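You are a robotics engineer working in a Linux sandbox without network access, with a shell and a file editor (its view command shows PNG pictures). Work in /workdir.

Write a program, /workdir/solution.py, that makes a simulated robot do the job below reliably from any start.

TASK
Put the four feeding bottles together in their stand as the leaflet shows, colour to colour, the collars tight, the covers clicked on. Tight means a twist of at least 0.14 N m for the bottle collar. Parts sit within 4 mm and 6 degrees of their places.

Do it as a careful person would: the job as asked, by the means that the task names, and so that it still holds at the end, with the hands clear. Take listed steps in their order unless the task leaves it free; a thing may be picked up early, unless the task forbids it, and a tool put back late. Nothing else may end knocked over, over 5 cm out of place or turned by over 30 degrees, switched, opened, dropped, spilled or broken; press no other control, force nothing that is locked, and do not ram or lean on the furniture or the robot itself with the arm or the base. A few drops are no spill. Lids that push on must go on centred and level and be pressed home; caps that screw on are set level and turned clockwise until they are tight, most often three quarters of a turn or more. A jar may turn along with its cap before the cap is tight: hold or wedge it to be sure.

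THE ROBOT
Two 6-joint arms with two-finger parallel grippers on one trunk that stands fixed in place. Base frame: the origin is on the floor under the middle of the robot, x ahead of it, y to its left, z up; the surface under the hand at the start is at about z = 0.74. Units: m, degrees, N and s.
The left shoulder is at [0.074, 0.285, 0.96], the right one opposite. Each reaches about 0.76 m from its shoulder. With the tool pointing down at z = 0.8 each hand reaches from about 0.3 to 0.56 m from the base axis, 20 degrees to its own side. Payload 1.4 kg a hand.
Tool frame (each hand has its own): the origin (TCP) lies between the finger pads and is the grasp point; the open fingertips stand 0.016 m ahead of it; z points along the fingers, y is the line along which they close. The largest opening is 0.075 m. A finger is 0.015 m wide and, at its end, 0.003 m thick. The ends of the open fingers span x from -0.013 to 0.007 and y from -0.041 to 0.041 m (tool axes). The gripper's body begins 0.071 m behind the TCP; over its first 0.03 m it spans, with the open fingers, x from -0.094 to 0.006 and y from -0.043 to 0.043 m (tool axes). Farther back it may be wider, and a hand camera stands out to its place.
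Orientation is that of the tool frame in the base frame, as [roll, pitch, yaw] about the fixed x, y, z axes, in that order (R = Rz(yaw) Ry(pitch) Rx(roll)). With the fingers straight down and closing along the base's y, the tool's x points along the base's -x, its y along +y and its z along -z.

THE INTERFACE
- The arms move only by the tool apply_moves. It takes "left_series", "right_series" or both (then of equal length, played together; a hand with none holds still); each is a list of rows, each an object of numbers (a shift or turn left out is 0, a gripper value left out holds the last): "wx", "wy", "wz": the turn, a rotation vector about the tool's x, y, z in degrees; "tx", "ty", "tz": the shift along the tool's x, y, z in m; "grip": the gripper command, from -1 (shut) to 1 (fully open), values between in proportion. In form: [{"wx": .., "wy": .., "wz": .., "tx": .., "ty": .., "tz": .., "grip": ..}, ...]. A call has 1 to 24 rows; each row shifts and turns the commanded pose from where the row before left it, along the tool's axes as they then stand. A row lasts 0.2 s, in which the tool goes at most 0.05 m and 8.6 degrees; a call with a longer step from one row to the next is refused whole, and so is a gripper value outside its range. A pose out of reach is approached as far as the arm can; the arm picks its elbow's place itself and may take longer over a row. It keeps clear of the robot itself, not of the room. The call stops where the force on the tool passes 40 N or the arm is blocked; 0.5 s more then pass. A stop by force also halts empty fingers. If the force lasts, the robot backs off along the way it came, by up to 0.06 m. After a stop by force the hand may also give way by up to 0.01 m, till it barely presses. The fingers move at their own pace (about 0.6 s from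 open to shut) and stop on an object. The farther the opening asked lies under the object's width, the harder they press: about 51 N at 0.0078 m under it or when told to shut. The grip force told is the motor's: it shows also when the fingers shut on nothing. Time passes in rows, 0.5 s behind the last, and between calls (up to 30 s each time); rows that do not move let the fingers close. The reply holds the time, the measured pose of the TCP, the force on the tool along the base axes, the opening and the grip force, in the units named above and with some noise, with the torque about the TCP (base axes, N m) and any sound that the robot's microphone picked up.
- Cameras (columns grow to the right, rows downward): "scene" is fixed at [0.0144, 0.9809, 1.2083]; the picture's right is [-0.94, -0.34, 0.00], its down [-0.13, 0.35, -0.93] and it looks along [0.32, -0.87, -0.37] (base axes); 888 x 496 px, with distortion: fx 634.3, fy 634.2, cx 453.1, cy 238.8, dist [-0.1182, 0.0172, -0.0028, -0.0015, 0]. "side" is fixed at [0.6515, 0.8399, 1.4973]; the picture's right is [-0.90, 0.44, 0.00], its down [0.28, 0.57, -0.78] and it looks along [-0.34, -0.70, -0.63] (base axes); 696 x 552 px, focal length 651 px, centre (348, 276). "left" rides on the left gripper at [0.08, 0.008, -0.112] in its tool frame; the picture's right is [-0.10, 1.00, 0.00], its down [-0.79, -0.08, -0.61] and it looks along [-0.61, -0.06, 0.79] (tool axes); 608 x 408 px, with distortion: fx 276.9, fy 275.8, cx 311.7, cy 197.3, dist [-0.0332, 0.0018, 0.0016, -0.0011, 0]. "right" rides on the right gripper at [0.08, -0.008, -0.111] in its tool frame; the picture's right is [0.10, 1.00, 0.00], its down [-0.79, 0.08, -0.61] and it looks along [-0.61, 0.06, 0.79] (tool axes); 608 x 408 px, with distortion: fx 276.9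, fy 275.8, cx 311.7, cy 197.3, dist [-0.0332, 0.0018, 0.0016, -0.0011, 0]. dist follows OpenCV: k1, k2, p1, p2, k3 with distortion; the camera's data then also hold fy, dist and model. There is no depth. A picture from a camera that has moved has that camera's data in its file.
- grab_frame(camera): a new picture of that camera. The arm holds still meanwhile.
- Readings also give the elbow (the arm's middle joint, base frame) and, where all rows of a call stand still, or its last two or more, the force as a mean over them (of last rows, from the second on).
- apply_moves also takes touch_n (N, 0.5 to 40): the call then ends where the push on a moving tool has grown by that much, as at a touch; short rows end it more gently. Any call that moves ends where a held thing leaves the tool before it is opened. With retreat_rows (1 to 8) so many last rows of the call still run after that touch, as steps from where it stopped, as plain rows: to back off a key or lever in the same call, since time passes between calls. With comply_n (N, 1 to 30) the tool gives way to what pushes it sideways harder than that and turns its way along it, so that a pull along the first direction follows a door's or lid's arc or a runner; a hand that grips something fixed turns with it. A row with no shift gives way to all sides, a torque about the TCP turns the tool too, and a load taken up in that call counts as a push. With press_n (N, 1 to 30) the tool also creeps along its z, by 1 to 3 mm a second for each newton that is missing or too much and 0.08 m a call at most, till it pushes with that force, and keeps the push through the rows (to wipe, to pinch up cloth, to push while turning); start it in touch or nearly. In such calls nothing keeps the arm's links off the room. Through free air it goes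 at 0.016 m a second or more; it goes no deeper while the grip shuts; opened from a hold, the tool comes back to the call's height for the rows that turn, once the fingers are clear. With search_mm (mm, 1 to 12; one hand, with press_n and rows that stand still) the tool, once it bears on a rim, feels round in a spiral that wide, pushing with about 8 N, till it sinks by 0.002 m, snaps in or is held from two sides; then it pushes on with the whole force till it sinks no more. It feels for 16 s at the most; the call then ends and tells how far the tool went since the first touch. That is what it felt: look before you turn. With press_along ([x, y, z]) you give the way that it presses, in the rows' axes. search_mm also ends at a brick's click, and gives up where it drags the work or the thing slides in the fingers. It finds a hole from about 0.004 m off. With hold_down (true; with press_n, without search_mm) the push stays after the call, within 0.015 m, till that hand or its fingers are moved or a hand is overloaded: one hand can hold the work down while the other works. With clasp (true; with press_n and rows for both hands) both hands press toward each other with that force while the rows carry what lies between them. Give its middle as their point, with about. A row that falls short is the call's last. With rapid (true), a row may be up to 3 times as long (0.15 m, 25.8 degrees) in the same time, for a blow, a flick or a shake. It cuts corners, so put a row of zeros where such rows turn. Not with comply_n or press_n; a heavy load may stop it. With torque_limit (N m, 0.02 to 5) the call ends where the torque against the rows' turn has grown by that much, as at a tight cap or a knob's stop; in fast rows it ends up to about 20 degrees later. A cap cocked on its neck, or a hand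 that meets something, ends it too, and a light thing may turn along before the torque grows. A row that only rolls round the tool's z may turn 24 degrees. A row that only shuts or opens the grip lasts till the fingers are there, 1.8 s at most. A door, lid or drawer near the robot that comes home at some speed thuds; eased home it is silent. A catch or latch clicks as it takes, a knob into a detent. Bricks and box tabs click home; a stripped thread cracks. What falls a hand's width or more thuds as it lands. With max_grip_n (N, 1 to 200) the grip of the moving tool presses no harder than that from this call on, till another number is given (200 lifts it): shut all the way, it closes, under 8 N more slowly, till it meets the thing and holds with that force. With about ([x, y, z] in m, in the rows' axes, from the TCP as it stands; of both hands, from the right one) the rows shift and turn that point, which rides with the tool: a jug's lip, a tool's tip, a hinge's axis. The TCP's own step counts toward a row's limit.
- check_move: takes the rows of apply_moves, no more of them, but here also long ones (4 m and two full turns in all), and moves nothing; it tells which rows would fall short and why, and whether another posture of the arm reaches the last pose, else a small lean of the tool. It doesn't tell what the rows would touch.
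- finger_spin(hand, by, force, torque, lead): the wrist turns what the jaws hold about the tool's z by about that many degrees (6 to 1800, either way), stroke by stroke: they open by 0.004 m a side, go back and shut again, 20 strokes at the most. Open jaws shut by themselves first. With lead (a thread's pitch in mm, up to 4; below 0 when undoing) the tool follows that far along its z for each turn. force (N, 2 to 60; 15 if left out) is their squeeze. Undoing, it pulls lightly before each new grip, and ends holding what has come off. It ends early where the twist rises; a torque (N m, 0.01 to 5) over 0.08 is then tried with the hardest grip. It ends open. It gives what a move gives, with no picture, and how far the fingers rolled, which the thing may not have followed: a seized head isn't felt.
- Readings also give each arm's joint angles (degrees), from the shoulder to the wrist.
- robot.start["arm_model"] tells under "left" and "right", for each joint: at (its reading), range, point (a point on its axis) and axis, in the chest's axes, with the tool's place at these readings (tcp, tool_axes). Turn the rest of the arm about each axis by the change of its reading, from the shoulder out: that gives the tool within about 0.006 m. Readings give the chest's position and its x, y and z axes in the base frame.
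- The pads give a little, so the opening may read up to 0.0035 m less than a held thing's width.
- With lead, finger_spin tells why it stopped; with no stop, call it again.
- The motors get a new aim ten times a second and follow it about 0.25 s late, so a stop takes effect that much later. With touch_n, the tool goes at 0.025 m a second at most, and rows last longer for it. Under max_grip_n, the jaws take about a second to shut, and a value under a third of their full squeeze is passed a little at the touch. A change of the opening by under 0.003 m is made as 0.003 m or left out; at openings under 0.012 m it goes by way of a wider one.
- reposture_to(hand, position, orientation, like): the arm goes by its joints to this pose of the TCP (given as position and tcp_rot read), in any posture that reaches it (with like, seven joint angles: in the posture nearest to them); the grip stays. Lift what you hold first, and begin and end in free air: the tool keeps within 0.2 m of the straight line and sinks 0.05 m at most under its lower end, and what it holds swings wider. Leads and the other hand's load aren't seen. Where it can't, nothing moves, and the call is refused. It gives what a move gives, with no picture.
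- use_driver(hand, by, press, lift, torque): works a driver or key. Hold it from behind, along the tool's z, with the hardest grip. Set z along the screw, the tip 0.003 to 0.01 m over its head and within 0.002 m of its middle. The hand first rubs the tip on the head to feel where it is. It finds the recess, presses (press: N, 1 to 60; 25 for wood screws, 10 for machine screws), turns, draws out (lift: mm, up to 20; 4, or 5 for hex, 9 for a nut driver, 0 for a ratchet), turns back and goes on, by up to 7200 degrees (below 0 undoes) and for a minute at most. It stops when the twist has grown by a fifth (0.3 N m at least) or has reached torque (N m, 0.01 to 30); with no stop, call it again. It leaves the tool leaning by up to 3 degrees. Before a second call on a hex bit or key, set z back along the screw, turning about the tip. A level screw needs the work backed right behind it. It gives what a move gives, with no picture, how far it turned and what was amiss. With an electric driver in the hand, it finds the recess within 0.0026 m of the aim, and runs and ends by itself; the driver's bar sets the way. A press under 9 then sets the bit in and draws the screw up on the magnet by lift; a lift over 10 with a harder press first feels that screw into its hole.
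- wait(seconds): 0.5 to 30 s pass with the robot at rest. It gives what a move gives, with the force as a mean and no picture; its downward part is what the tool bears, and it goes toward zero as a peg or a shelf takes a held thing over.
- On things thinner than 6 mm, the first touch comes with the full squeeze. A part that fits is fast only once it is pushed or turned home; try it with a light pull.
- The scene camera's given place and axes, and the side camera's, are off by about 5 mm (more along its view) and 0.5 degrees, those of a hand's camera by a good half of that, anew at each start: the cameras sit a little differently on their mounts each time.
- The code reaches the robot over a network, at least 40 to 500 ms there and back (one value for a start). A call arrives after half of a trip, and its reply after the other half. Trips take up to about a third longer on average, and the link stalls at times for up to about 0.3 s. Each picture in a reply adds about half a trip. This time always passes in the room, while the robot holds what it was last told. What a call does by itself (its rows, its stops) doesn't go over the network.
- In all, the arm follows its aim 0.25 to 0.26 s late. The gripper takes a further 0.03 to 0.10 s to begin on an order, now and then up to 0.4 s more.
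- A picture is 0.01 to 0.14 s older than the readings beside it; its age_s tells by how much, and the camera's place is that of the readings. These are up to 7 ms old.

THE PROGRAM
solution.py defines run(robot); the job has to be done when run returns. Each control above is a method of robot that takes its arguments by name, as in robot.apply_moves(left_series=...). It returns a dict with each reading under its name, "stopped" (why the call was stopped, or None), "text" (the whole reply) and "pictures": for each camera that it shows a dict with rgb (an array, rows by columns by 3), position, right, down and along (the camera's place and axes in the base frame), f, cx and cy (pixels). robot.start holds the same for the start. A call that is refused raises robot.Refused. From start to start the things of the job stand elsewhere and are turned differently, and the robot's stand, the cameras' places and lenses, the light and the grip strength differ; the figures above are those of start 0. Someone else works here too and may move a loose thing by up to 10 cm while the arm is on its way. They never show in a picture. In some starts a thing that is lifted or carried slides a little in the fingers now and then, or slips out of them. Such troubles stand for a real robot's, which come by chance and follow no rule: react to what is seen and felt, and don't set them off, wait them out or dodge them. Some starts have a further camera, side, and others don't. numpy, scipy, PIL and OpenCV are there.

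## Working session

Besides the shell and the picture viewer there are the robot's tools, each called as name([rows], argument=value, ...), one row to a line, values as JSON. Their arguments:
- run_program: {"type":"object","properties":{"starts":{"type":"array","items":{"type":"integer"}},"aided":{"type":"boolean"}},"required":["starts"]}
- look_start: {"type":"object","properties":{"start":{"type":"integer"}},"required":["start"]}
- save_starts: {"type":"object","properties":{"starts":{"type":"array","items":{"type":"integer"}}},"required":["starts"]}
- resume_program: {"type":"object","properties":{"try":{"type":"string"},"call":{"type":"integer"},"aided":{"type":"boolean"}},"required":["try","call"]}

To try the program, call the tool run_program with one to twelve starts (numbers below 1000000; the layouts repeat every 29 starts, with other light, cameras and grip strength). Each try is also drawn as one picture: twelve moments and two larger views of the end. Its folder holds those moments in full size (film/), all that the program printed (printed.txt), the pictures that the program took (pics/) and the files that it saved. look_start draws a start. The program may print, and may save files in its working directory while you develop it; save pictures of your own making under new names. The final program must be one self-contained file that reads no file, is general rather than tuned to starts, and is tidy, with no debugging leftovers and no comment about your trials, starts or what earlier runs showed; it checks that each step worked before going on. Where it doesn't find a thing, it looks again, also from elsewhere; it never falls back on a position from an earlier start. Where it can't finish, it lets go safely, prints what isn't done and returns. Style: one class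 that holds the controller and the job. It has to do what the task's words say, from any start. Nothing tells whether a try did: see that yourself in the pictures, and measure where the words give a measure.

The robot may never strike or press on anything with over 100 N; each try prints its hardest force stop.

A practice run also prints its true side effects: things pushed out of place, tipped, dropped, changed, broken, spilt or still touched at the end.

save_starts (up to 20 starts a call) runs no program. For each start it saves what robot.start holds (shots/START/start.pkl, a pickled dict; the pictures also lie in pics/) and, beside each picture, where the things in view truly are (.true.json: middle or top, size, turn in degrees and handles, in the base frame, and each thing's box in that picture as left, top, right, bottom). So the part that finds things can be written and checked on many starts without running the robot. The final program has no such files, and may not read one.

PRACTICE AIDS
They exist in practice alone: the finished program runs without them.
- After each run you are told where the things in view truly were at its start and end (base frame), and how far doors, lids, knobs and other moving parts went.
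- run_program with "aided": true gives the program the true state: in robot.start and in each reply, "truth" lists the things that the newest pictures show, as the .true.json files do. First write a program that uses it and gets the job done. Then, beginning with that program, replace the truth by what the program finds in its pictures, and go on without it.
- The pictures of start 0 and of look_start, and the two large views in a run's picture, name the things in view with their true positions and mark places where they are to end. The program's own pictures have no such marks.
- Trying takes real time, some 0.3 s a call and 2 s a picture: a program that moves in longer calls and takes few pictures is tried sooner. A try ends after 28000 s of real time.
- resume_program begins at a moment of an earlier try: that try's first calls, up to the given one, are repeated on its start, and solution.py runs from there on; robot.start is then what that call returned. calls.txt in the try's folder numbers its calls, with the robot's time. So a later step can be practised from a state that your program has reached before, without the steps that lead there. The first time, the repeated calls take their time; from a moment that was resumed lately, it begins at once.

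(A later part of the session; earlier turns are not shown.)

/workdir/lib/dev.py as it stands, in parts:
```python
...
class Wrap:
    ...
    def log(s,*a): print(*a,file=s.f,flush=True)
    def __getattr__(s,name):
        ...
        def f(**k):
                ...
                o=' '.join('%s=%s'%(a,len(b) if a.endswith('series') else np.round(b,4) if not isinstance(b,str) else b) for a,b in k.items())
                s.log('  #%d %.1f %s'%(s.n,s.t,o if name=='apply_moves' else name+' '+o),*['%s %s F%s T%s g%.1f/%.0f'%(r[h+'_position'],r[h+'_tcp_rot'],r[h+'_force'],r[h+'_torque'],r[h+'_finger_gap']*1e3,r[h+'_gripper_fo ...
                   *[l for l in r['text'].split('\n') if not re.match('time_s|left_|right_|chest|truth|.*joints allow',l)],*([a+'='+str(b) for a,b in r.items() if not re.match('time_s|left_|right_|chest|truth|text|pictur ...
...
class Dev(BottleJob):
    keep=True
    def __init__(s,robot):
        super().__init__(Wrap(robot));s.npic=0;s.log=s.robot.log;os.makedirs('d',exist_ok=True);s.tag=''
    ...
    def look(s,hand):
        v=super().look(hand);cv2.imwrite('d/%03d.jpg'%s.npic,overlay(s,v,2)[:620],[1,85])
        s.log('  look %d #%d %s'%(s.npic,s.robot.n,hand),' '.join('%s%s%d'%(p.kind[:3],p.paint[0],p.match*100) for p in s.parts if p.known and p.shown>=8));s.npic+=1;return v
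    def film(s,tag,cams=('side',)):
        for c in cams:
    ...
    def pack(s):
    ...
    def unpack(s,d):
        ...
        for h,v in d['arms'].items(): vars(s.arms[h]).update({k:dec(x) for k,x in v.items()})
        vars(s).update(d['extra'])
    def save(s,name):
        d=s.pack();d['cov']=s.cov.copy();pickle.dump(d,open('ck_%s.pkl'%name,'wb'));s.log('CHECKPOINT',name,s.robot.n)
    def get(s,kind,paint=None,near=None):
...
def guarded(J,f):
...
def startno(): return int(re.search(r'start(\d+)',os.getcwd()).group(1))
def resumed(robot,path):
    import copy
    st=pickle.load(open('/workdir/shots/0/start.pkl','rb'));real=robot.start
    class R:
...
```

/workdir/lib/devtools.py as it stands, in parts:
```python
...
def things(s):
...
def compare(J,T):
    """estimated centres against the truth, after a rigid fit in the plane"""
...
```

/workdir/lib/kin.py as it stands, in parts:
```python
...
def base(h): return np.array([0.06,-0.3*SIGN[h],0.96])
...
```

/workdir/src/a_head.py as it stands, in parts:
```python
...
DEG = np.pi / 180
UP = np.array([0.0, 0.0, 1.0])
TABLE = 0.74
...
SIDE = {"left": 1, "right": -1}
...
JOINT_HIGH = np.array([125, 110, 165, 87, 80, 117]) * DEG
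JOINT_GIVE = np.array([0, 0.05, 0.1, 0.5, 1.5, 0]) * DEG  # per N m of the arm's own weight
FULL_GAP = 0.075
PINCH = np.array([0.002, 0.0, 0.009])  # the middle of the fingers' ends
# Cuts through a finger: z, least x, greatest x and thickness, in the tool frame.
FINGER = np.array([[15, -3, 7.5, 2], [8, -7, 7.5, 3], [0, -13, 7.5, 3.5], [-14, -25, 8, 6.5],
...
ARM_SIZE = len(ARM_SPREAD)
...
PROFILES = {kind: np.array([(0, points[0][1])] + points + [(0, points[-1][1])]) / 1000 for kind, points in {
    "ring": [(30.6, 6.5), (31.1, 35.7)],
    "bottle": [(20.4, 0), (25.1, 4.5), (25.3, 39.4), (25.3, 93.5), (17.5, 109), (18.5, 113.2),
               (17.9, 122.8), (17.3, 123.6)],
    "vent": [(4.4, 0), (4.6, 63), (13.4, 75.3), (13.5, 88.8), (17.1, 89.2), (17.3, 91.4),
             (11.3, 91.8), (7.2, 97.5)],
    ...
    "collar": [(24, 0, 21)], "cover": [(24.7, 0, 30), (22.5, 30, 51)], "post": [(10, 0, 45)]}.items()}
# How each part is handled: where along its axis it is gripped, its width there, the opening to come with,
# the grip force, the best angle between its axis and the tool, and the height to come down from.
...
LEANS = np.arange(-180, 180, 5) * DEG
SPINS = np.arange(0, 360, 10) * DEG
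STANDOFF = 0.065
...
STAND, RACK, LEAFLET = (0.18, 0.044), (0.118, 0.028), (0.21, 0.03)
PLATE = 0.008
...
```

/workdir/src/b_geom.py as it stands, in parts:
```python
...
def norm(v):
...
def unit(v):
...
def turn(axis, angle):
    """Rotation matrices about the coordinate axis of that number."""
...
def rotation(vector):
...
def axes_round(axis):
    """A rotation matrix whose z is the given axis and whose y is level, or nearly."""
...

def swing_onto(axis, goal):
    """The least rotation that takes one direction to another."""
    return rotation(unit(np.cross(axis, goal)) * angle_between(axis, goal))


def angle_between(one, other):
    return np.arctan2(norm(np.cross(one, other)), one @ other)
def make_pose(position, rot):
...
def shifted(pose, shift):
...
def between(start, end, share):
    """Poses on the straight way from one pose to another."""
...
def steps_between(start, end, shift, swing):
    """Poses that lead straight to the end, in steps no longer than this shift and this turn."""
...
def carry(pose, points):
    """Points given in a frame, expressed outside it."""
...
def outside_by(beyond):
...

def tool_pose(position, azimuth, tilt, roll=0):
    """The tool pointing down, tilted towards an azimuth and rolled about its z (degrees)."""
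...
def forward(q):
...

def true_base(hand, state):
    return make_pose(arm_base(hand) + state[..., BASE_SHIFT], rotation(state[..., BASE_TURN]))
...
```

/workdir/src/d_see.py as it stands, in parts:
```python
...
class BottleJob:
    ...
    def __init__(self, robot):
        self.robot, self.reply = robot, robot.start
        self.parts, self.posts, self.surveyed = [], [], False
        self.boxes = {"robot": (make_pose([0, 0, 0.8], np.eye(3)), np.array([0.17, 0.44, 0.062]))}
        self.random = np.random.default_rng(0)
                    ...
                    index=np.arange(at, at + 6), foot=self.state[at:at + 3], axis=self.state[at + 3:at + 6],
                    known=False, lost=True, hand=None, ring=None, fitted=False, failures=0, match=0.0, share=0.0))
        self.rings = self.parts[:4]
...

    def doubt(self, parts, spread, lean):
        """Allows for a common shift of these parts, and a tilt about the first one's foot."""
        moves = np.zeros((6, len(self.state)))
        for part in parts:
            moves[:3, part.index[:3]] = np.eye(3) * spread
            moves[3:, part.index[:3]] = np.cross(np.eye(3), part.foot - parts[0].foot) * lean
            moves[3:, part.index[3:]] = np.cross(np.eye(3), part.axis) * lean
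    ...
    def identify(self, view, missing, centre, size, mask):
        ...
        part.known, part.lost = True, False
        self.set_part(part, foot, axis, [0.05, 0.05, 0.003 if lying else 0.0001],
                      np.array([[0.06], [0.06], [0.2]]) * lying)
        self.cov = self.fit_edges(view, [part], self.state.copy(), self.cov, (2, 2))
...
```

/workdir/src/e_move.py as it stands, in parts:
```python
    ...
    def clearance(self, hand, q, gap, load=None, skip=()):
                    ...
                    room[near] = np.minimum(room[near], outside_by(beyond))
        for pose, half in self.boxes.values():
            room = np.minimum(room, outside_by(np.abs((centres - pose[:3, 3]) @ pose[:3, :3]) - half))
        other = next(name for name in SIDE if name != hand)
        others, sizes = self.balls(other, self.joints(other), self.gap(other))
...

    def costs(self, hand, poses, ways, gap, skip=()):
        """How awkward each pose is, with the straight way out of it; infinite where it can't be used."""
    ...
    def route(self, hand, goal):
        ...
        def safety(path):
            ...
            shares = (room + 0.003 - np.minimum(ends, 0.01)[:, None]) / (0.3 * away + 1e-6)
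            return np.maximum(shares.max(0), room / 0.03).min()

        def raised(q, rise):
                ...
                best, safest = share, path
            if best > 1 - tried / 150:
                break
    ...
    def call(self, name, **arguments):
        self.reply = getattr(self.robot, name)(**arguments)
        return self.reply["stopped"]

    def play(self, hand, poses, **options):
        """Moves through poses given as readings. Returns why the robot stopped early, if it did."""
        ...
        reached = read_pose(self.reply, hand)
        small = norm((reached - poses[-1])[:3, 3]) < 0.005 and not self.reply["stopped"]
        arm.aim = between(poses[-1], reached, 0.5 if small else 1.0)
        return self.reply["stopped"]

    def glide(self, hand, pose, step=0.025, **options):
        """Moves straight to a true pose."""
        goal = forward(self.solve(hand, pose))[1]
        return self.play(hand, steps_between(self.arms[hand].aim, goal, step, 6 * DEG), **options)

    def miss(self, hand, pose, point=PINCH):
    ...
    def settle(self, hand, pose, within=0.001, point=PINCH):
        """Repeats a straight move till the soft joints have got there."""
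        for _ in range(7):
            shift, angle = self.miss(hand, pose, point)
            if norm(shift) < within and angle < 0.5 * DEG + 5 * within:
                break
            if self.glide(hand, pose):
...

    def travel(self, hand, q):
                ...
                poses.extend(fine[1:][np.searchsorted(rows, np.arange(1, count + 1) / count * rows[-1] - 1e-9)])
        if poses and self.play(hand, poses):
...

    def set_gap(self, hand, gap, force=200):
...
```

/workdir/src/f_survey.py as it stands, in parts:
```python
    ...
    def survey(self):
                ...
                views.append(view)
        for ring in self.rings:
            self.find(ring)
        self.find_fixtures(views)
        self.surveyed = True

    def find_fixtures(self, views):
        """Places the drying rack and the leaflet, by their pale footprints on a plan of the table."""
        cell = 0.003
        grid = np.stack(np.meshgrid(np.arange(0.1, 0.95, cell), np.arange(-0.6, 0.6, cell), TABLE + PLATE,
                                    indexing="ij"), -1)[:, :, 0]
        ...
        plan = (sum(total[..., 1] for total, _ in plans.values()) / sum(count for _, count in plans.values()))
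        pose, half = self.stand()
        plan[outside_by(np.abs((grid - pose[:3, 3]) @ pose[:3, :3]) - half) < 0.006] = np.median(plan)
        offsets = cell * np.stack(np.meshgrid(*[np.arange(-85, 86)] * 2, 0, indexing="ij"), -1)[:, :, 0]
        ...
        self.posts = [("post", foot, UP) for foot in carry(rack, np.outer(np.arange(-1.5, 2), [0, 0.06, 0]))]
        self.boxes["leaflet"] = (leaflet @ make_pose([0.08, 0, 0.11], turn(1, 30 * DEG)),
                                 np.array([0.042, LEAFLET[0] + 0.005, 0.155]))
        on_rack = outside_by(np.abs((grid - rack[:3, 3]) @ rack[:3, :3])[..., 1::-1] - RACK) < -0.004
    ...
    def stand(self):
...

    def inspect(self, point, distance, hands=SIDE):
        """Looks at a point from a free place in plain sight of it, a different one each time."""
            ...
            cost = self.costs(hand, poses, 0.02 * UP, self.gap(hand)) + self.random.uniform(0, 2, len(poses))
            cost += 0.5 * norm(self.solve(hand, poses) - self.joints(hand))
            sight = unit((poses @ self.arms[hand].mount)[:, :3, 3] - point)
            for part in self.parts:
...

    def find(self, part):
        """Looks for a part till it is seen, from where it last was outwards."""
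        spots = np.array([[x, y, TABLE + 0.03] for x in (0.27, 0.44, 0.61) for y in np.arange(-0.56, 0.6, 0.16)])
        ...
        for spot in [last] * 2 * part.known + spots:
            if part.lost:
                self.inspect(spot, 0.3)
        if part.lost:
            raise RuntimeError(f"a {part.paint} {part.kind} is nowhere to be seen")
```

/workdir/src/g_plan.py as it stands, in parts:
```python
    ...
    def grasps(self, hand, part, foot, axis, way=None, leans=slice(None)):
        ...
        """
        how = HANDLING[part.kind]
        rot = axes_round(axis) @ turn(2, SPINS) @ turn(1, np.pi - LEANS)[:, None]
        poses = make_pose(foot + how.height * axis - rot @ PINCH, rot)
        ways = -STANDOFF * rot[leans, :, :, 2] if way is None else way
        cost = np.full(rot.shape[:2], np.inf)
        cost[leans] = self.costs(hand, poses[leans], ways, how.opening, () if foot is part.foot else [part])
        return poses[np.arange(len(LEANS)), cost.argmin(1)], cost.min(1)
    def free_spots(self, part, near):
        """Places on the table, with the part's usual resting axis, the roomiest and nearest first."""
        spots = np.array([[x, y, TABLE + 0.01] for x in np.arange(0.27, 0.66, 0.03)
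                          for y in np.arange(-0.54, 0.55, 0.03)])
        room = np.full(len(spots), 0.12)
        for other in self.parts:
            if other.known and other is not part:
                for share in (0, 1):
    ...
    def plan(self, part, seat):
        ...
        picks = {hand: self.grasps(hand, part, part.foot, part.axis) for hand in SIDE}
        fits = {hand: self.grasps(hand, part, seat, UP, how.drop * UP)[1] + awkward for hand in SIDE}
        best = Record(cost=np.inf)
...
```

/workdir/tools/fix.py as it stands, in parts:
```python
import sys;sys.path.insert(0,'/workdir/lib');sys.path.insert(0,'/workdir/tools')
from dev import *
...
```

View /workdir/v/a.jpg

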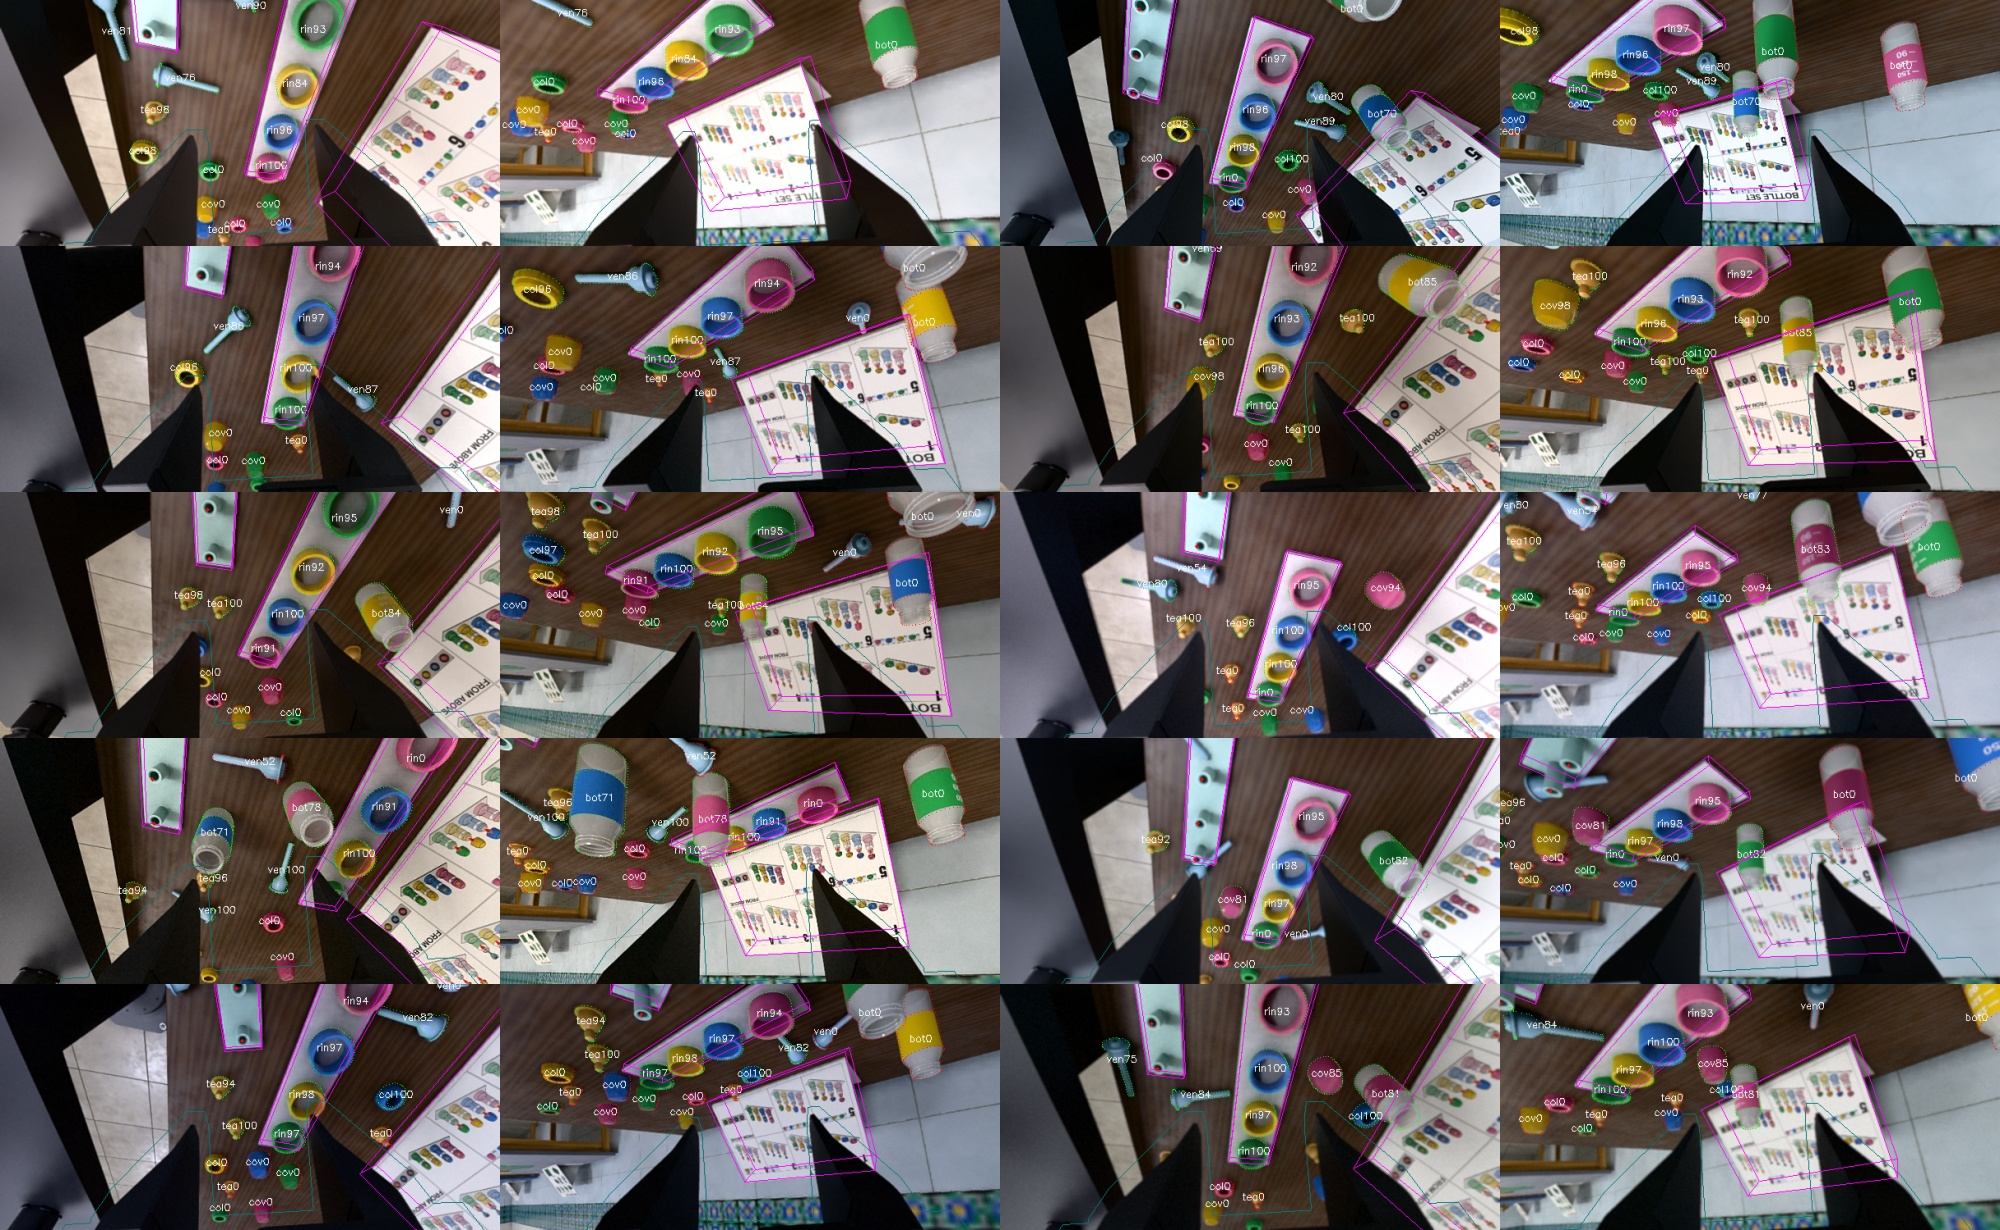

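```bash
cd /workdir; cat > /tmp/e.py <<'EOF'
import sys;sys.path.insert(0,'/workdir/tools')
from ed import sub
sub('src/f_survey.py','''make_pose([0.08, 0, 0.11], turn(1, 30 * DEG)),
                                 np.array([0.042, LEAFLET[0] + 0.005, 0.155]))''','''make_pose([0.085, 0, 0.12], turn(1, 30 * DEG)),
                                 np.array([0.045, LEAFLET[0] + 0.005, 0.175]))''')
sub('src/f_survey.py','''        self.surveyed = True
''','''        self.surveyed = True
        for part in self.parts:
            self.search(part)
        feet = np.array([part.foot for part in self.parts if part.known])
        self.work_area = feet.min(0) + 0.04, feet.max(0)
''')
sub('src/f_survey.py','''        for ring in self.rings:
            self.find(ring)
''','''        if not all(self.search(ring) for ring in self.rings):
            raise RuntimeError("the stand is nowhere to be seen")
''')
sub('src/f_survey.py','''    def find(self, part):
        """Looks for a part till it is seen, from where it last was outwards."""''','''    def search(self, part):
        """Looks for a lost part, from where it last was outwards. Returns whether its place is known."""''')
sub('src/f_survey.py','''        if part.lost:
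            raise RuntimeError(f"a {part.paint} {part.kind} is nowhere to be seen")
''','''        return not part.lost
''')
sub('src/f_survey.py','''            cost += 0.5 * norm(self.solve(hand, poses) - self.joints(hand))
''','''            q = self.solve(hand, poses)
            cost += 0.5 * norm(q - self.joints(hand)) + 5 * (self.headroom(hand, q) < 0)
''')
sub('src/e_move.py','''        for pose, half in self.boxes.values():
            room = np.minimum(room, outside_by(np.abs((centres - pose[:3, 3]) @ pose[:3, :3]) - half))
''','''        for box in self.fixtures():
            room = np.minimum(room, from_box(centres, *box))
''')
sub('src/e_move.py','''    def costs(self''','''    def headroom(self, hand, q):
        """How far the arm and its load keep above any loose part, wherever that may have been put."""
        centres, radii = self.balls(hand, q, self.gap(hand), self.arms[hand].held)
        bottles = any(part.kind == "bottle" and not part.fitted and not part.hand for part in self.parts)
        return (centres[..., 2] - radii).min(-1) - TABLE - (0.135 if bottles else 0.065)

    def costs(self''')
sub('src/e_move.py','''            return np.maximum(shares.max(0), room / 0.03).min()
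''','''            aside = norm((tcp - tcp[[0, -1], None])[..., :2]).min(0)
            low = (self.headroom(hand, q) < 0) & (aside > 0.08)
            return min(np.maximum(shares.max(0), room / 0.03).min(), 1 - 0.4 * low.any())
''')
sub('src/e_move.py','''            if best > 1 - tried / 150:''','''            if best >= 1 - tried / 150:''')
sub('src/e_move.py','''    def play(self, hand, poses, **options):''','''    def play(self, hand, poses, pushing=False, **options):''')
sub('src/e_move.py','''        arm.aim = between(poses[-1], reached, 0.5 if small else 1.0)
        return self.reply["stopped"]

    def glide(self, hand, pose, step=0.025, **options):
        """Moves straight to a true pose."""
        goal = forward(self.solve(hand, pose))[1]
        return self.play(hand, steps_between(self.arms[hand].aim, goal, step, 6 * DEG), **options)
''','''        share = 1.0 if self.reply["stopped"] else 0.0 if pushing else 0.5 if small else 1.0
        arm.aim = between(poses[-1], reached, share)
        return self.reply["stopped"]

    def go(self, hand, poses, **options):
        if self.play(hand, poses, **options):
            raise RuntimeError(f"the {hand} arm was stopped: {self.reply['stopped']}")

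    def glide(self, hand, pose, step=0.025):
        """Moves straight to a true pose."""
        self.go(hand, steps_between(self.arms[hand].aim, forward(self.solve(hand, pose))[1], step, 6 * DEG))

    def rise(self, hand, height):
        self.glide(hand, shifted(self.tool(hand), height * UP))

    def bear(self, hand, poses, point, forces, **options):
        """Moves through true poses while a point of the tool bears down with these forces."""
        q = self.solve(hand, np.broadcast_to(poses, (len(forces), 4, 4)))
        return self.play(hand, forward(q - np.c_[forces] * yielding(q, point))[1], pushing=True, **options)
''')
sub('src/e_move.py''','''        small = norm((reached - poses[-1])[:3, 3]) < 0.005 and not self.reply["stopped"]''','''        small = norm((reached - poses[-1])[:3, 3]) < 0.005''')
sub('src/e_move.py','''        for _ in range(7):
            shift, angle = self.miss(hand, pose, point)
            if norm(shift) < within and angle < 0.5 * DEG + 5 * within:
                break
            if self.glide(hand, pose):
                raise RuntimeError(f"the {hand} arm met something: {self.reply['stopped']}")
''','''        for tried in range(7):
            shift, angle = self.miss(hand, pose, point)
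            if norm(shift) < within and angle < 0.5 * DEG + 5 * within:
                break
            if tried > 1 and norm(shift) > 0.008:
                raise RuntimeError(f"the {hand} hand does not get to its place")
            self.glide(hand, pose)
''')
sub('src/e_move.py','''        if poses and self.play(hand, poses):
            raise RuntimeError(f"the {hand} arm met something: {self.reply['stopped']}")
''','''        if poses:
            self.go(hand, poses)
''')
sub('src/e_move.py','''        self.reply = getattr(self.robot, name)(**arguments)
''','''        self.reply = getattr(self.robot, name)(**arguments)
        self.heard += str(self.reply.get("heard") or "")
''')
sub('src/d_see.py','''        self.parts, self.posts, self.surveyed = [], [], False
''','''        self.parts, self.posts, self.surveyed, self.work_area, self.heard = [], [], False, None, ""
''')
sub('src/d_see.py','''ring=None, fitted=False, failures=0, match=0.0, share=0.0))''','''ring=None, fitted=False, done=False, setbacks=0,
                    match=0.0, share=0.0))''')
sub('src/d_see.py','''    def doubt(self, parts, spread, lean):
        """Allows for a common shift of these parts, and a tilt about the first one's foot."""
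        moves = np.zeros((6, len(self.state)))
''','''    def tie(self, part, base, height, spread, lean):
        """Starts a part's estimate afresh on the axis of another part, at a height above that one's foot."""
        link = np.eye(6) + height * np.eye(6, k=3)
        self.state[part.index] = link @ self.state[base.index]
        self.cov[part.index] = link @ self.cov[base.index]
        self.cov[:, part.index] = self.cov[:, base.index] @ link.T
        self.doubt([part], spread, lean, part.foot + HANDLING[part.kind].rim * part.axis)

    def doubt(self, parts, spread, lean, pivot=None):
        """Allows for a common shift of these parts, and a turn about a pivot or the first one's foot."""
        moves, pivot = np.zeros((6, len(self.state))), parts[0].foot if pivot is None else pivot
        lean = np.reshape(lean, (-1, 1))
''')
sub('src/d_see.py','part.foot - parts[0].foot) * lean','part.foot - pivot) * lean')
sub('src/d_see.py','''        self.set_part(part, foot, axis, [0.05, 0.05, 0.003 if lying else 0.0001],
                      np.array([[0.06], [0.06], [0.2]]) * lying)''','''        self.set_part(part, foot, axis, [0.05, 0.05, 0.003 if lying else 0.0001], np.array([0.06, 0.06, 0.2]) * lying)''')
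sub('src/b_geom.py','''def tool_pose(''','''def from_box(points, pose, half):
    return outside_by(np.abs((points - pose[:3, 3]) @ pose[:3, :3]) - half)


def swung(pose, pivot, vectors):
    """A pose turned about a point by each of these rotation vectors."""
    rot = rotation(vectors)
    return make_pose(pivot - rot @ pivot, rot) @ pose


def aligned(pose, foot, axis, new_foot, new_axis):
    """A pose that goes along with a part from one place to another."""
    swing = unit(np.cross(axis, new_axis)) * angle_between(axis, new_axis)
    return shifted(swung(pose, foot, swing), new_foot - foot)


def tool_pose(''')
sub('src/b_geom.py','''def swing_onto(axis, goal):
    """The least rotation that takes one direction to another."""
    return rotation(unit(np.cross(axis, goal)) * angle_between(axis, goal))


''','')
sub('src/b_geom.py','''def true_base(''','''def yielding(q, point):
    """How far each joint gives way to a newton that pushes a point of the tool up."""
    heights = forward(q[..., None, :] + 1e-6 * np.eye(7, 6))[1][..., 2, :] @ np.r_[point, 1]
    return (heights[..., :6] - heights[..., 6:]) / 1e-6 * (1 / JOINT_STIFFNESS + JOINT_GIVE)


def true_base(''')
sub('src/a_head.py','''JOINT_GIVE =''','''JOINT_STIFFNESS = np.array([80, 80, 80, 10, 10, 10])  # N m per radian
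JOINT_GIVE =''')
sub('src/a_head.py','''# Cuts through a finger''','''FINGERTIP = np.array([0.002, 0.0, 0.016])
# Cuts through a finger''')
s=open('/workdir/src/a_head.py').read();a=s.index('# How each part is handled');b=s.index('LEANS =')
s=s[:a]+'''# How each part is handled, in the leaflet's order: where along its axis it is gripped, its width there, the
# opening to come with, the grip force, the best angle between its axis and the tool, the heights to pause at
# over its seat, that seat's height over the bottle's foot, and where along its axis it rests on the seat.
HANDLING = {kind: Record(**dict(zip("height width opening force lean pauses seat rim".split(), row))) for kind, row in {
    "bottle": (0.083, 0.050, 0.068, 30, 15, (0.05, 0.035), 0.0, 0.0),
    "vent": (0.090, 0.034, 0.047, 20, 65, (0.105, 0.04), 0.034, 0.089),
    "teat": (0.012, 0.028, 0.046, 6, 15, (0.035, 0.015), 0.126, 0.0),
    "collar": (0.011, 0.048, 0.064, 25, 10, (0.062, 0.03), 0.1145, 0.0),
    "cover": (0.020, 0.049, 0.066, 10, 10, (0.06, 0.03), 0.122, 0.0)}.items()}
TIGHT_SEAT = 0.111
TIGHT_TORQUE = 0.28
WEDGE = 9 * DEG
MOST_SETBACKS = 9
'''+s[b:]
open('/workdir/src/a_head.py','w').write(s)
sub('src/f_survey.py','''        pose, half = self.stand()
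        plan[outside_by(np.abs((grid - pose[:3, 3]) @ pose[:3, :3]) - half) < 0.006] = np.median(plan)''','''        plan[from_box(grid, *self.stand()) < 0.006] = np.median(plan)''')
sub('src/f_survey.py','''    def inspect(''','''    def fixtures(self):
        return [*self.boxes.values()] + ([self.stand()] if self.surveyed else [])

    def inspect(''')
sub('src/g_plan.py','''        spots = np.array([[x, y, TABLE + 0.01] for x in np.arange(0.27, 0.66, 0.03)
                          for y in np.arange(-0.54, 0.55, 0.03)])''','''        low, high = self.work_area
        spots = np.array([[x, y, TABLE + 0.01] for x in np.arange(low[0], high[0], 0.03)
                          for y in np.arange(low[1], high[1], 0.03)])''')
sub('src/g_plan.py','''        for pose, half in self.boxes.values():
            room = np.minimum(room, outside_by(np.abs((spots - pose[:3, 3]) @ pose[:3, :3]) - half))''','''        for box in self.fixtures():
            room = np.minimum(room, from_box(spots, *box))''')
sub('src/g_plan.py','how.drop * UP','how.pauses[0] * UP')
sub('src/g_plan.py','''            if other.known and other is not part:''','''            if other.known and not other.hand and other is not part:''')
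sub('src/g_plan.py','''        how = HANDLING[part.kind]
        rot = axes_round(axis) @ turn(2, SPINS) @ turn(1, np.pi - LEANS)[:, None]
        poses = make_pose(foot + how.height * axis - rot @ PINCH, rot)
        ways = -STANDOFF * rot[leans, :, :, 2] if way is None else way
        cost = np.full(rot.shape[:2], np.inf)
''','''        how = HANDLING[part.kind]
        poses = poses_round(foot + how.height * axis, axis, LEANS, PINCH)
        ways = -STANDOFF * poses[leans, :, :3, 2] if way is None else way
        cost = np.full(poses.shape[:2], np.inf)
''')
sub('src/b_geom.py','''def tool_pose(''','''def poses_round(place, axis, leans, point):
    """Tool poses that have a point of the tool at a place, for each lean from an axis and each spin round it."""
    rot = axes_round(axis) @ turn(2, SPINS) @ turn(1, np.pi - leans)[:, None]
    return make_pose(place - rot @ point, rot)


def tool_pose(''')
EOF
python3 /tmp/e.py
cat > src/h_handle.py <<'EOF'

    # ------------------------------------------------------------ handling

    def pick(self, hand, part, pose):
        """Takes a part up in that pose, following it with the camera on the way in."""
        how, planned = HANDLING[part.kind], self.where(part)
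        self.make_room(hand)
        self.set_gap(hand, how.opening)
        self.travel(hand, self.solve(hand, shifted(pose, -STANDOFF * pose[:3, 2])))
        for short, within in ((0.025, 0.003), (0.0, 0.0015)):
            self.doubt([part], [0.002, 0.002, 0], [0, 0, 0.03])
            self.look(hand)
            part.lost |= part.share > 0.4 and part.match < 0.4
            goal = aligned(pose, *planned, *self.where(part))
            if part.lost or norm((goal - pose)[:3, 3]) > 0.008 or angle_between(planned[1], part.axis) > 10 * DEG:
                raise RuntimeError("it is not where it was")
            self.glide(hand, shifted(goal, -(short + 0.003) * goal[:3, 2]), 0.012)
            self.settle(hand, shifted(goal, -short * goal[:3, 2]), within)
        self.set_gap(hand, 0, how.force)
        if not 0.55 * how.width < self.gap(hand) < how.width + 0.004:
            part.lost = True
            raise RuntimeError("the fingers have missed it")
        rise, tool = how.pauses[0] if part.axis[2] > 0.9 else 0.03, self.tool(hand)
        foot, axis = ([1, 0, 1] * (vector @ tool[:3, :3]) for vector in (part.foot - tool[:3, 3], part.axis))
        part.hand, self.arms[hand].held = hand, part
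        self.set_part(part, foot, axis, [0.001, 0.001, 0.001], 0.01)
        self.rise(hand, rise)
        self.check_hold(part)

    def check_hold(self, part):
        """Measures how a part lies in the fingers. Returns how far it has slid."""
        foot, axis = part.foot.copy(), part.axis.copy()
        for scale in (1, 4):
            if self.gap(part.hand) < 0.004:
                raise RuntimeError("it has slipped out of the fingers")
            self.doubt([part], scale * np.array([0.0012, 0.0002, 0.0012]),
                       scale * np.array([0.003, 0.02, 0.003]), PINCH)
            self.look(part.hand)
            if part.match > 0.45 or part.share < 0.15:
                return max(norm(part.foot - foot), 0.05 * angle_between(part.axis, axis))
        raise RuntimeError("it does not show in the fingers")

    def placing(self, part, foot, axis, drop):
        """The best tool pose in which to bring the held part down on a place; None if there is none."""
        poses = swung(aligned(self.tool(part.hand), *self.where(part), foot, axis), foot, np.c_[SPINS] * axis)
        cost = self.costs(part.hand, poses, drop * UP, HANDLING[part.kind].opening)
        return poses[cost.argmin()] if np.isfinite(cost.min()) else None

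    def put(self, part, place, pauses):
        """Sets the held part down where place() says, and lets go. It is checked at two heights on the way."""
        hand, (high, low) = part.hand, pauses

        def above(height):
            return shifted(aligned(pose, *self.where(part, pose), *place()), height * UP)

        for _ in range(4):
            pose = self.placing(part, *place(), high)
            if pose is None:
                raise RuntimeError("the hand cannot put it there")
            self.travel(hand, self.solve(hand, above(high)))
            if self.check_hold(part) < 0.005:
                break
        self.settle(hand, above(high), 0.002, part.foot)
        self.glide(hand, above(low + 0.002), 0.015)
        self.check_hold(part)
        self.settle(hand, above(low), 0.0012, part.foot)
        self.glide(hand, above(0.003), 0.006)
        self.bear(hand, above(0), part.foot, [1.5, 3, 3])
        short = self.where(part)[0][2] - place()[0][2]
        self.bear(hand, above(short), part.foot, [1.5, 0])
        if short > (0.02 if part.kind == "vent" else 0.008):
            raise RuntimeError("it does not go down on its place")
        self.let_go(hand)

    def let_go(self, hand):
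        """Opens the fingers; a part that they held is taken to be where it was then."""
        part = self.arms[hand].held
        if part:
            self.set_part(part, *self.where(part), 0.004, 0.1)
            part.hand = self.arms[hand].held = None
        self.set_gap(hand, HANDLING[part.kind].opening if part else self.gap(hand) + 0.014)

    def lay_down(self, part, spot=None):
        """Sets the held part down on the table, at that spot or at one that the hand can get to."""
        hand = part.hand
        for spot in [spot] if spot else self.free_spots(part, self.where(part)[0]):
            if self.placing(part, *spot, 0.03) is not None:
                self.put(part, lambda: spot, (0.03, 0.012))
                lying = abs(spot[1][2]) < 0.9
                self.set_part(part, *spot, [0.004, 0.004, 0.0003], np.array([0.005, 0.005, 0.1]) * lying)
                self.rise(hand, 0.05)
                self.look(hand)
                return
        raise RuntimeError("there is no room to set it down")

    def move_aside(self, parts):
        """Takes the first of these parts that a hand can get at to a free spot."""
        for part in parts:
            picks = [(hand, *self.grasps(hand, part, part.foot, part.axis)) for hand in SIDE]
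            hand, poses, cost = min(picks, key=lambda pick: pick[2].min())
            if np.isfinite(cost.min()):
                self.pick(hand, part, poses[cost.argmin()])
                return self.lay_down(part)
        raise RuntimeError("no hand can get at it")

    def recover(self):
        """After a setback: frees the fingers, lifts the hands clear, and lays down what they still hold."""
        for hand, arm in self.arms.items():
            part = arm.held
            try:
                self.call("wait", seconds=0.5)
                if part and self.gap(hand) < 0.004:
                    self.let_go(hand)
                    part.known, part.lost, part.foot[2] = False, True, TABLE
                elif not part and self.reply[hand + "_gripper_force"] > 2:
                    self.let_go(hand)
                if self.tool(hand)[2, 3] < TABLE + 0.22:
                    self.rise(hand, HANDLING[part.kind].pauses[0] if arm.held else 0.05)
                if arm.held:
                    self.lay_down(part)
            except (RuntimeError, self.robot.Refused) as trouble:
                print(f"The {hand} hand is not free yet: {trouble}.")
EOF
cat > src/i_job.py <<'EOF'

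    # ------------------------------------------------------------ screwing and pressing

    def stack(self, ring):
        """The parts that sit in a ring, from the bottle up."""
        return [part for part in self.parts if part.ring is ring and part.fitted]

    def wedged(self, poses, ring, leans):
        """Poses that go along with a bottle as it is leant in its ring by these rotation vectors."""
        lift = 0.02 * np.sin(np.minimum(norm(leans), 7 * DEG))
        return shifted(swung(poses, self.stack(ring)[0].foot + 0.016 * UP, leans), np.multiply.outer(lift, UP))

    def bearing_costs(self, hand, poses, way, gap, point, force, skip=()):
        """The costs of poses in which a point of the tool is to bear down, as the wrist gives way to that."""
        give = np.abs(yielding(self.solve(hand, poses), point)[..., 3:]).max(-1) * force / DEG
        return self.costs(hand, poses, way, gap, skip) + np.where(give < 10, (give / 7) ** 2, np.inf)

    def choose_stroke(self, collar, force, leans, longest):
        """The best clockwise stroke round a collar, with the bottle leant in one of these ways."""
        how, best = HANDLING["collar"], Record(cost=np.inf)
        centre = self.seat(collar)[0] + how.height * UP
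        tilts = np.arange(-50, 51, 5) * DEG
        poses = poses_round(centre, UP, tilts, PINCH)
        for hand in SIDE:
            upright = self.bearing_costs(hand, poses, 0.04 * UP, 0.06, PINCH, force) + np.c_[tilts] ** 2
            for rank, lean in enumerate(leans):
                cost = upright + 0.3 * rank
                if lean.any():
                    cost += self.bearing_costs(hand, self.wedged(poses, collar.ring, lean), 0 * UP, how.width,
                                               PINCH, force, self.stack(collar.ring)) / 2
                worst = cost
                for steps in range(1, round(longest / SPINS[1]) + 1):
                    worst = np.maximum(worst, np.roll(cost, steps, 1))
                    total = worst.min() + 2.5 * longest / SPINS[steps]
                    if steps > 1 and total < best.cost:
                        best = Record(cost=total, hand=hand, force=force, lean=lean, angle=SPINS[steps],
                                      pose=shifted(poses.reshape(-1, 4, 4)[worst.argmin()], -centre))
        if not np.isfinite(best.cost):
            raise RuntimeError("no hand can turn it")
        return best

    def turn_collar(self, collar, stroke, start):
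        """Grips the collar, turns it through one stroke and lets go. Returns whether it has come tight."""
        hand, centre = stroke.hand, carry(start, PINCH[None])[0]

        def sweep(first, last, rows, **options):
            """Moves between two states: the angle turned, the share of the bottle's lean, and the push."""
            angle, share, force = np.linspace(first, last, rows + 1)[1:].T
            poses = self.wedged(swung(start, centre, -np.c_[angle] * UP), collar.ring, np.c_[share] * stroke.lean)
            return self.bear(hand, poses, PINCH, force, **options)

        self.set_gap(hand, 0, 40)
        if abs(self.gap(hand) - HANDLING["collar"].width) > 0.005:
            raise RuntimeError("the fingers have missed it")
        sweep((0, 0, 0), (0, 0, stroke.force), 5)
        wedge, angle, stops = stroke.lean.any(), 0.0, []
        if wedge:
            sweep((0, 0, stroke.force), (0, 1, stroke.force), 6)
        while True:
            rows = int((stroke.angle - angle) / ((3.3 if wedge else 7) * DEG)) + 1
            stop = sweep((angle, 1, stroke.force), (stroke.angle, 1, stroke.force), rows, torque_limit=TIGHT_TORQUE)
            turned = (start[:3, :3] @ self.tool(hand)[:3, :3].T @ rotation(stroke.lean))[:2, 0]
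            angle = (np.arctan2(turned[1], turned[0]) + 1) % (2 * np.pi) - 1
            stops += [angle] * ("torque" in str(stop))
            tight = len(stops) > 1 and stops[-1] - stops[-2] < 10 * DEG
            if tight or "torque" not in str(stop) or len(stops) > 3 or angle > stroke.angle - 5 * DEG:
                break
            sweep((angle, 1, 0), (angle, 1, stroke.force), 5)
        force = 0 if stop else stroke.force
        if wedge:
            sweep((angle, 1, force), (angle, 0, force), 4)
        sweep((angle, 0, force), (angle, 0, 0), 4 if force else 1)
        self.set_gap(hand, 0.06)
        self.go(hand, forward(self.solve(hand, swung(start, centre, -np.c_[np.linspace(angle, 0, 24)] * UP)))[1])
        return tight

    def screw(self, collar, stroke, angle):
        """Turns a collar stroke by stroke till it is tight, by that angle at most. Returns whether it is tight."""
        hand, stack = stroke.hand, self.stack(collar.ring)

        def start(height=0.0):
            return shifted(stroke.pose, self.seat(collar)[0] + (HANDLING["collar"].height - 0.002 + height) * UP)

        self.make_room(hand)
        self.set_gap(hand, 0.06)
        if norm(self.miss(hand, start())[0]) > 0.005 or self.miss(hand, start())[1] > 3 * DEG:
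            self.travel(hand, self.solve(hand, start(0.04)))
            self.look(hand)
            self.settle(hand, start(0.03), 0.002)
            self.glide(hand, start(0.002), 0.012)
        tight = False
        while angle > 0 and not tight:
            self.settle(hand, start(), 0.0015)
            tight, angle = self.turn_collar(collar, stroke, start()), angle - stroke.angle
            self.unsettle(collar.ring, 1 + stroke.lean.any())
            self.doubt([collar], [0, 0, 0.0015], 0.01)
            self.look(hand)
        self.rise(hand, 0.04)
        return tight

    def tighten(self, collar):
        """Runs the collar down with the bottle pushed on the stand, then wedges the bottle in its ring to finish."""
        pose = self.stand()[0]
        inward = pose[:3, 1] * np.sign(pose[:3, 1] @ (pose[:3, 3] - collar.ring.foot))
        lean = WEDGE * np.cross(UP, inward)
        self.screw(collar, self.choose_stroke(collar, 11, [0 * lean], 210 * DEG), 660 * DEG)
        if not self.screw(collar, self.choose_stroke(collar, 17, [lean, -lean], 70 * DEG), 400 * DEG):
            raise RuntimeError("it does not come tight")
        bottle = self.stack(collar.ring)[0]
        self.tie(collar, bottle, TIGHT_SEAT, [0.0005, 0.0005, 0.003], 0.04)
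        self.verify(collar, fresh=True)
        if (collar.foot - bottle.foot)[2] > TIGHT_SEAT + 0.0025:
            raise RuntimeError("it has not gone down its thread")

    def click(self, cover):
        """Presses a cover home with the shut fingertips."""
        bottle = self.stack(cover.ring)[0]

        def top():
            return bottle.foot + (HANDLING["cover"].seat + PROFILES["cover"][-1, 1]) * bottle.axis

        tilts = np.arange(-40, 41, 5) * DEG
        poses = poses_round(0 * UP, UP, tilts, FINGERTIP)
        costs = {hand: self.bearing_costs(hand, shifted(poses, top()), 0.04 * UP, 0, FINGERTIP, 30, [cover])
                 + 3 * np.c_[tilts] ** 2 for hand in SIDE}
        hand = min(SIDE, key=lambda name: costs[name].min())
        if not np.isfinite(costs[hand].min()):
            raise RuntimeError("no hand can press it")
        pose = poses.reshape(-1, 4, 4)[costs[hand].argmin()]
        self.make_room(hand)
        self.set_gap(hand, 0, 20)
        self.travel(hand, self.solve(hand, shifted(pose, top() + 0.04 * UP)))
        self.look(hand)
        self.settle(hand, shifted(pose, top() + 0.008 * UP), 0.0015)
        self.glide(hand, shifted(pose, top()), 0.004)
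        force = 0
        while "snap" not in self.heard and force < 32:
            force += 8
            if self.bear(hand, shifted(pose, top()), FINGERTIP, np.linspace(force - 8, force, 5)[1:]):
                force = 0
                break
        self.bear(hand, shifted(pose, top()), FINGERTIP, np.linspace(force, 0, 6)[1:])
        self.rise(hand, 0.04)
        self.set_gap(hand, 0.06)
        self.unsettle(cover.ring)
        self.verify(cover, fresh=True)
        if "snap" not in self.heard:
            raise RuntimeError("it has not clicked")

    # ------------------------------------------------------------ the job

    def seat(self, part):
        """Where a part's foot and axis belong."""
        if part.kind == "bottle":
            return part.ring.foot + PLATE * UP, UP
        bottle = self.stack(part.ring)[0]
        return bottle.foot + HANDLING[part.kind].seat * bottle.axis, bottle.axis.copy()

    def off_seat(self, part):
        """How far a part is from its seat, and by what angle."""
        foot, axis = self.seat(part)
        return norm(part.foot - foot + HANDLING[part.kind].rim * (part.axis - axis)), angle_between(part.axis, axis)

    def unsettle(self, ring, scale=1):
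        """Allows for what a touch may have done to a bottle in its ring, and to the stand."""
        standing = self.rings + [part for part in self.parts if part.fitted and part.ring]
        self.doubt(standing, scale * np.array([0.0005, 0.0005, 0]), [0, 0, 0.004 * scale], ring.foot)
        if self.stack(ring):
            self.doubt(self.stack(ring), [0.001, 0.001, 0], 0.003)

    def verify(self, part, fresh=False):
        """Makes sure that a fitted part shows on its seat. If not, it and those above it count as loose."""
        how = HANDLING[part.kind]
        for tried in range(4):
            if fresh or tried:
                self.inspect(part.foot + max(how.rim, how.height) * part.axis, 0.2)
            shift, angle = self.off_seat(part)
            seen = part.match > 0.45 and part.share > 0.15
            if seen and shift < 0.005 and angle < 8 * DEG:
                return
            self.doubt([part], 0.002 * tried, 0.08 * tried, part.foot + how.rim * part.axis)
        for other in self.stack(part.ring):
            if other.index[0] >= part.index[0]:
                other.fitted = other.done = False
        part.lost = not seen
        raise RuntimeError(f"the {part.kind} does not sit in its place")

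    def bring(self, part):
        """Takes a part to its seat, or a step nearer to it. Returns whether it is there."""
        foot, axis = self.seat(part)
        shift, angle = self.off_seat(part)
        if shift > 0.004 or angle > 7 * DEG:
            loose = sorted((other for other in self.parts[4:] if other is not part and not (other.lost or other.fitted)),
                           key=lambda other: norm(other.foot - part.foot))
            in_the_way = [other for other in loose if norm((other.foot - foot)[:2]) < 0.03]
            plan = None if in_the_way else self.plan(part, foot)
            if in_the_way or not np.isfinite(plan.cost):
                self.move_aside(in_the_way or loose[:4])
                return False
            self.pick(plan.hand, part, plan.pose)
            if plan.spot:
                self.lay_down(part, plan.spot)
                return False
            self.heard = ""
            self.put(part, lambda: self.seat(part), HANDLING[part.kind].pauses)
            self.unsettle(part.ring)
            if part.kind == "bottle":
                self.tie(part, part.ring, PLATE, [0.0015, 0.0015, 0.0003], 0.012)
            else:
                self.tie(part, self.stack(part.ring)[0], HANDLING[part.kind].seat, 0.0015,
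                         0.015 if part.kind == "cover" else 0.035)
            part.fitted = True
            self.rise(plan.hand, 0.045)
            self.look(plan.hand)
        part.fitted = True
        self.verify(part)
        return True

    def advance(self, part):
        """Does the next thing that a part needs."""
        if not all(self.search(wanted) for wanted in (part.ring, part)):
            part.setbacks += 3
            raise RuntimeError("it is nowhere to be seen")
        if not part.fitted and not self.bring(part):
            part.setbacks += 0.5
            return
        if part.kind == "collar":
            self.verify(self.stack(part.ring)[2])
            self.tighten(part)
        elif part.kind == "cover":
            self.click(part)
        part.done = True

    def next_part(self):
        """Of the parts whose turn it is by the leaflet, the one that has given least trouble and is easiest to take."""
        for level, kind in enumerate(HANDLING):
            due = [part for part in self.parts if part.kind == kind and not part.done and part.setbacks < MOST_SETBACKS
                   and sum(below.done for below in self.stack(part.ring)) == level]
            due = [part for part in due if int(part.setbacks) == min(int(other.setbacks) for other in due)]
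            if len(due) > 1:
                return min(due, key=lambda part: 0 if part.fitted or part.lost else min(
                    self.grasps(hand, part, part.foot, part.axis)[1].min() for hand in SIDE))
            if due:
                return due[0]
        return None

    def share_out(self):
        """Gives each part its ring: by colour, and the vents and teats in their order from right to left."""
        for kind in HANDLING:
            parts, rings = [part for part in self.parts if part.kind == kind], self.rings
            if parts[0].paint == parts[1].paint:
                parts, rings = (sorted(things, key=lambda thing: thing.foot[1]) for things in (parts, rings))
            for part, ring in zip(parts, rings):
                part.ring = ring

    def work(self):
        while part := self.next_part():
            try:
                self.advance(part)
            except (RuntimeError, self.robot.Refused) as trouble:
                print(f"The {part.kind} for the {part.ring.paint} ring: {trouble}.")
                part.setbacks += 1
                self.recover()

    def finish(self):
        """Lets go of everything, takes the hands clear, and tells what is not done."""
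        for hand in SIDE:
            try:
                self.let_go(hand)
                self.park(hand)
            except (RuntimeError, self.robot.Refused) as trouble:
                print(f"The {hand} hand is not parked: {trouble}.")
        left = [f"a {part.paint} {part.kind}" for part in self.parts[4:] if not part.done]
        print("Not done: " + ", ".join(left) + "." if left else "All four bottles are put together.")

    def run(self):
        try:
            self.survey()
            self.share_out()
            self.work()
        except (RuntimeError, self.robot.Refused) as trouble:
            print(f"Stopped: {trouble}.")
        self.finish()


def run(robot):
    BottleJob(robot).run()
EOF
tools/build.sh; cat > /tmp/e.py <<'EOF'
import sys;sys.path.insert(0,'/workdir/tools')
from ed import sub
sub('lib/dev.py',"    keep=True\n","    keep=True;EXTRA=('surveyed','work_area','heard')\n")
sub('lib/dev.py',"v=super().look(hand);cv2","was=[p.lost for p in s.parts];v=super().look(hand);cv2")
sub('lib/dev.py',"if p.known and p.shown>=8));","if p.known and p.shown>=8),*['%s:%s%s'%('LOST' if p.lost else 'FOUND',s.nm(p),np.round(p.foot*1e3)) for p,w in zip(s.parts,was) if w!=p.lost and s.surveyed]);")
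sub('lib/dev.py',"    def film(","""    def nm(s,p): return p.kind+str((p.index[0]-2*ARM_SIZE)//6%4)+p.paint[0]
    def advance(s,p):
        s.nstep=getattr(s,'nstep',0)+1;s.save('%d'%s.robot.n);s.log('STEP',s.nm(p),'ring',p.ring.paint,'setbacks',p.setbacks,'t %.0f cpu %.0f'%(s.robot.t,time.process_time()),p.foot*1e3,p.axis)
        try: super().advance(p)
        except Exception as e: s.log('TROUBLE',s.nm(p),repr(e),[f.name for f in traceback.extract_tb(e.__traceback__)][2:]);raise
    def plan(s,p,seat):
        t=time.process_time();r=super().plan(p,seat);s.log(' PLAN %.1f'%r.cost,*([r.hand,'z',r.pose[:3,2],'lean %.0f'%(angle_between(-r.pose[:3,2],p.axis)/DEG),r.spot] if np.isfinite(r.cost) else []),'cpu %.1f'%(time.process_time()-t));return r
    def check_hold(s,p):
        try: return super().check_hold(p)
        finally: s.log(' HOLD',s.nm(p),p.foot*1e3,p.axis*100,'m%.2f s%.2f g%.1f'%(p.match,p.share,s.gap(p.hand)*1e3))
    def let_go(s,h):
        p=s.arms[h].held
        if p and p.ring: f,a=s.where(p);s.log(' LETGO',s.nm(p),(f-s.seat(p)[0])*1e3 if p.kind=='bottle' or s.stack(p.ring) else f*1e3,a*100)
        super().let_go(h)
    def verify(s,p,fresh=False):
        try: super().verify(p,fresh)
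        finally: s.log(' VERIFY',s.nm(p),(p.foot+HANDLING[p.kind].rim*(p.axis-s.seat(p)[1])-s.seat(p)[0])*1e3,p.axis*100,'m%.2f s%.2f'%(p.match,p.share))
    def choose_stroke(s,*a):
        r=super().choose_stroke(*a);s.log(' STROKE',r.hand,'cost %.1f angle %.0f'%(r.cost,r.angle/DEG),'z',r.pose[:3,2],'lean',r.lean/DEG);return r
    def film(""")
sub('lib/dev.py',"d=s.pack();d['cov']=s.cov.copy();","d=s.pack();d['cov']=s.cov.copy();d['rng']=s.random;")
sub('lib/dev.py',"        vars(s).update(d['extra'])","        vars(s).update(d['extra']);s.random=d.get('rng',s.random)")
sub('lib/dev.py',"st=pickle.load(open('/workdir/shots/0/start.pkl','rb'))","st=pickle.load(open('/workdir/shots/%d/start.pkl'%(startno()%29),'rb'))")
EOF
python3 /tmp/e.py; cat > solution.py <<'EOF'
import sys;sys.path.insert(0,'/workdir/lib')
from dev import *
def run(robot):
    J=Dev(robot)
    def go():
        J.survey();J.share_out();J.save('survey');J.log('SURVEYED',J.npic,'t %.0f cpu %.0f'%(J.robot.t,time.process_time()),'missing',[J.nm(p) for p in J.parts if p.lost],compare(J,things(startno())))
    guarded(J,go)
EOF
```

```text
(no output)
```

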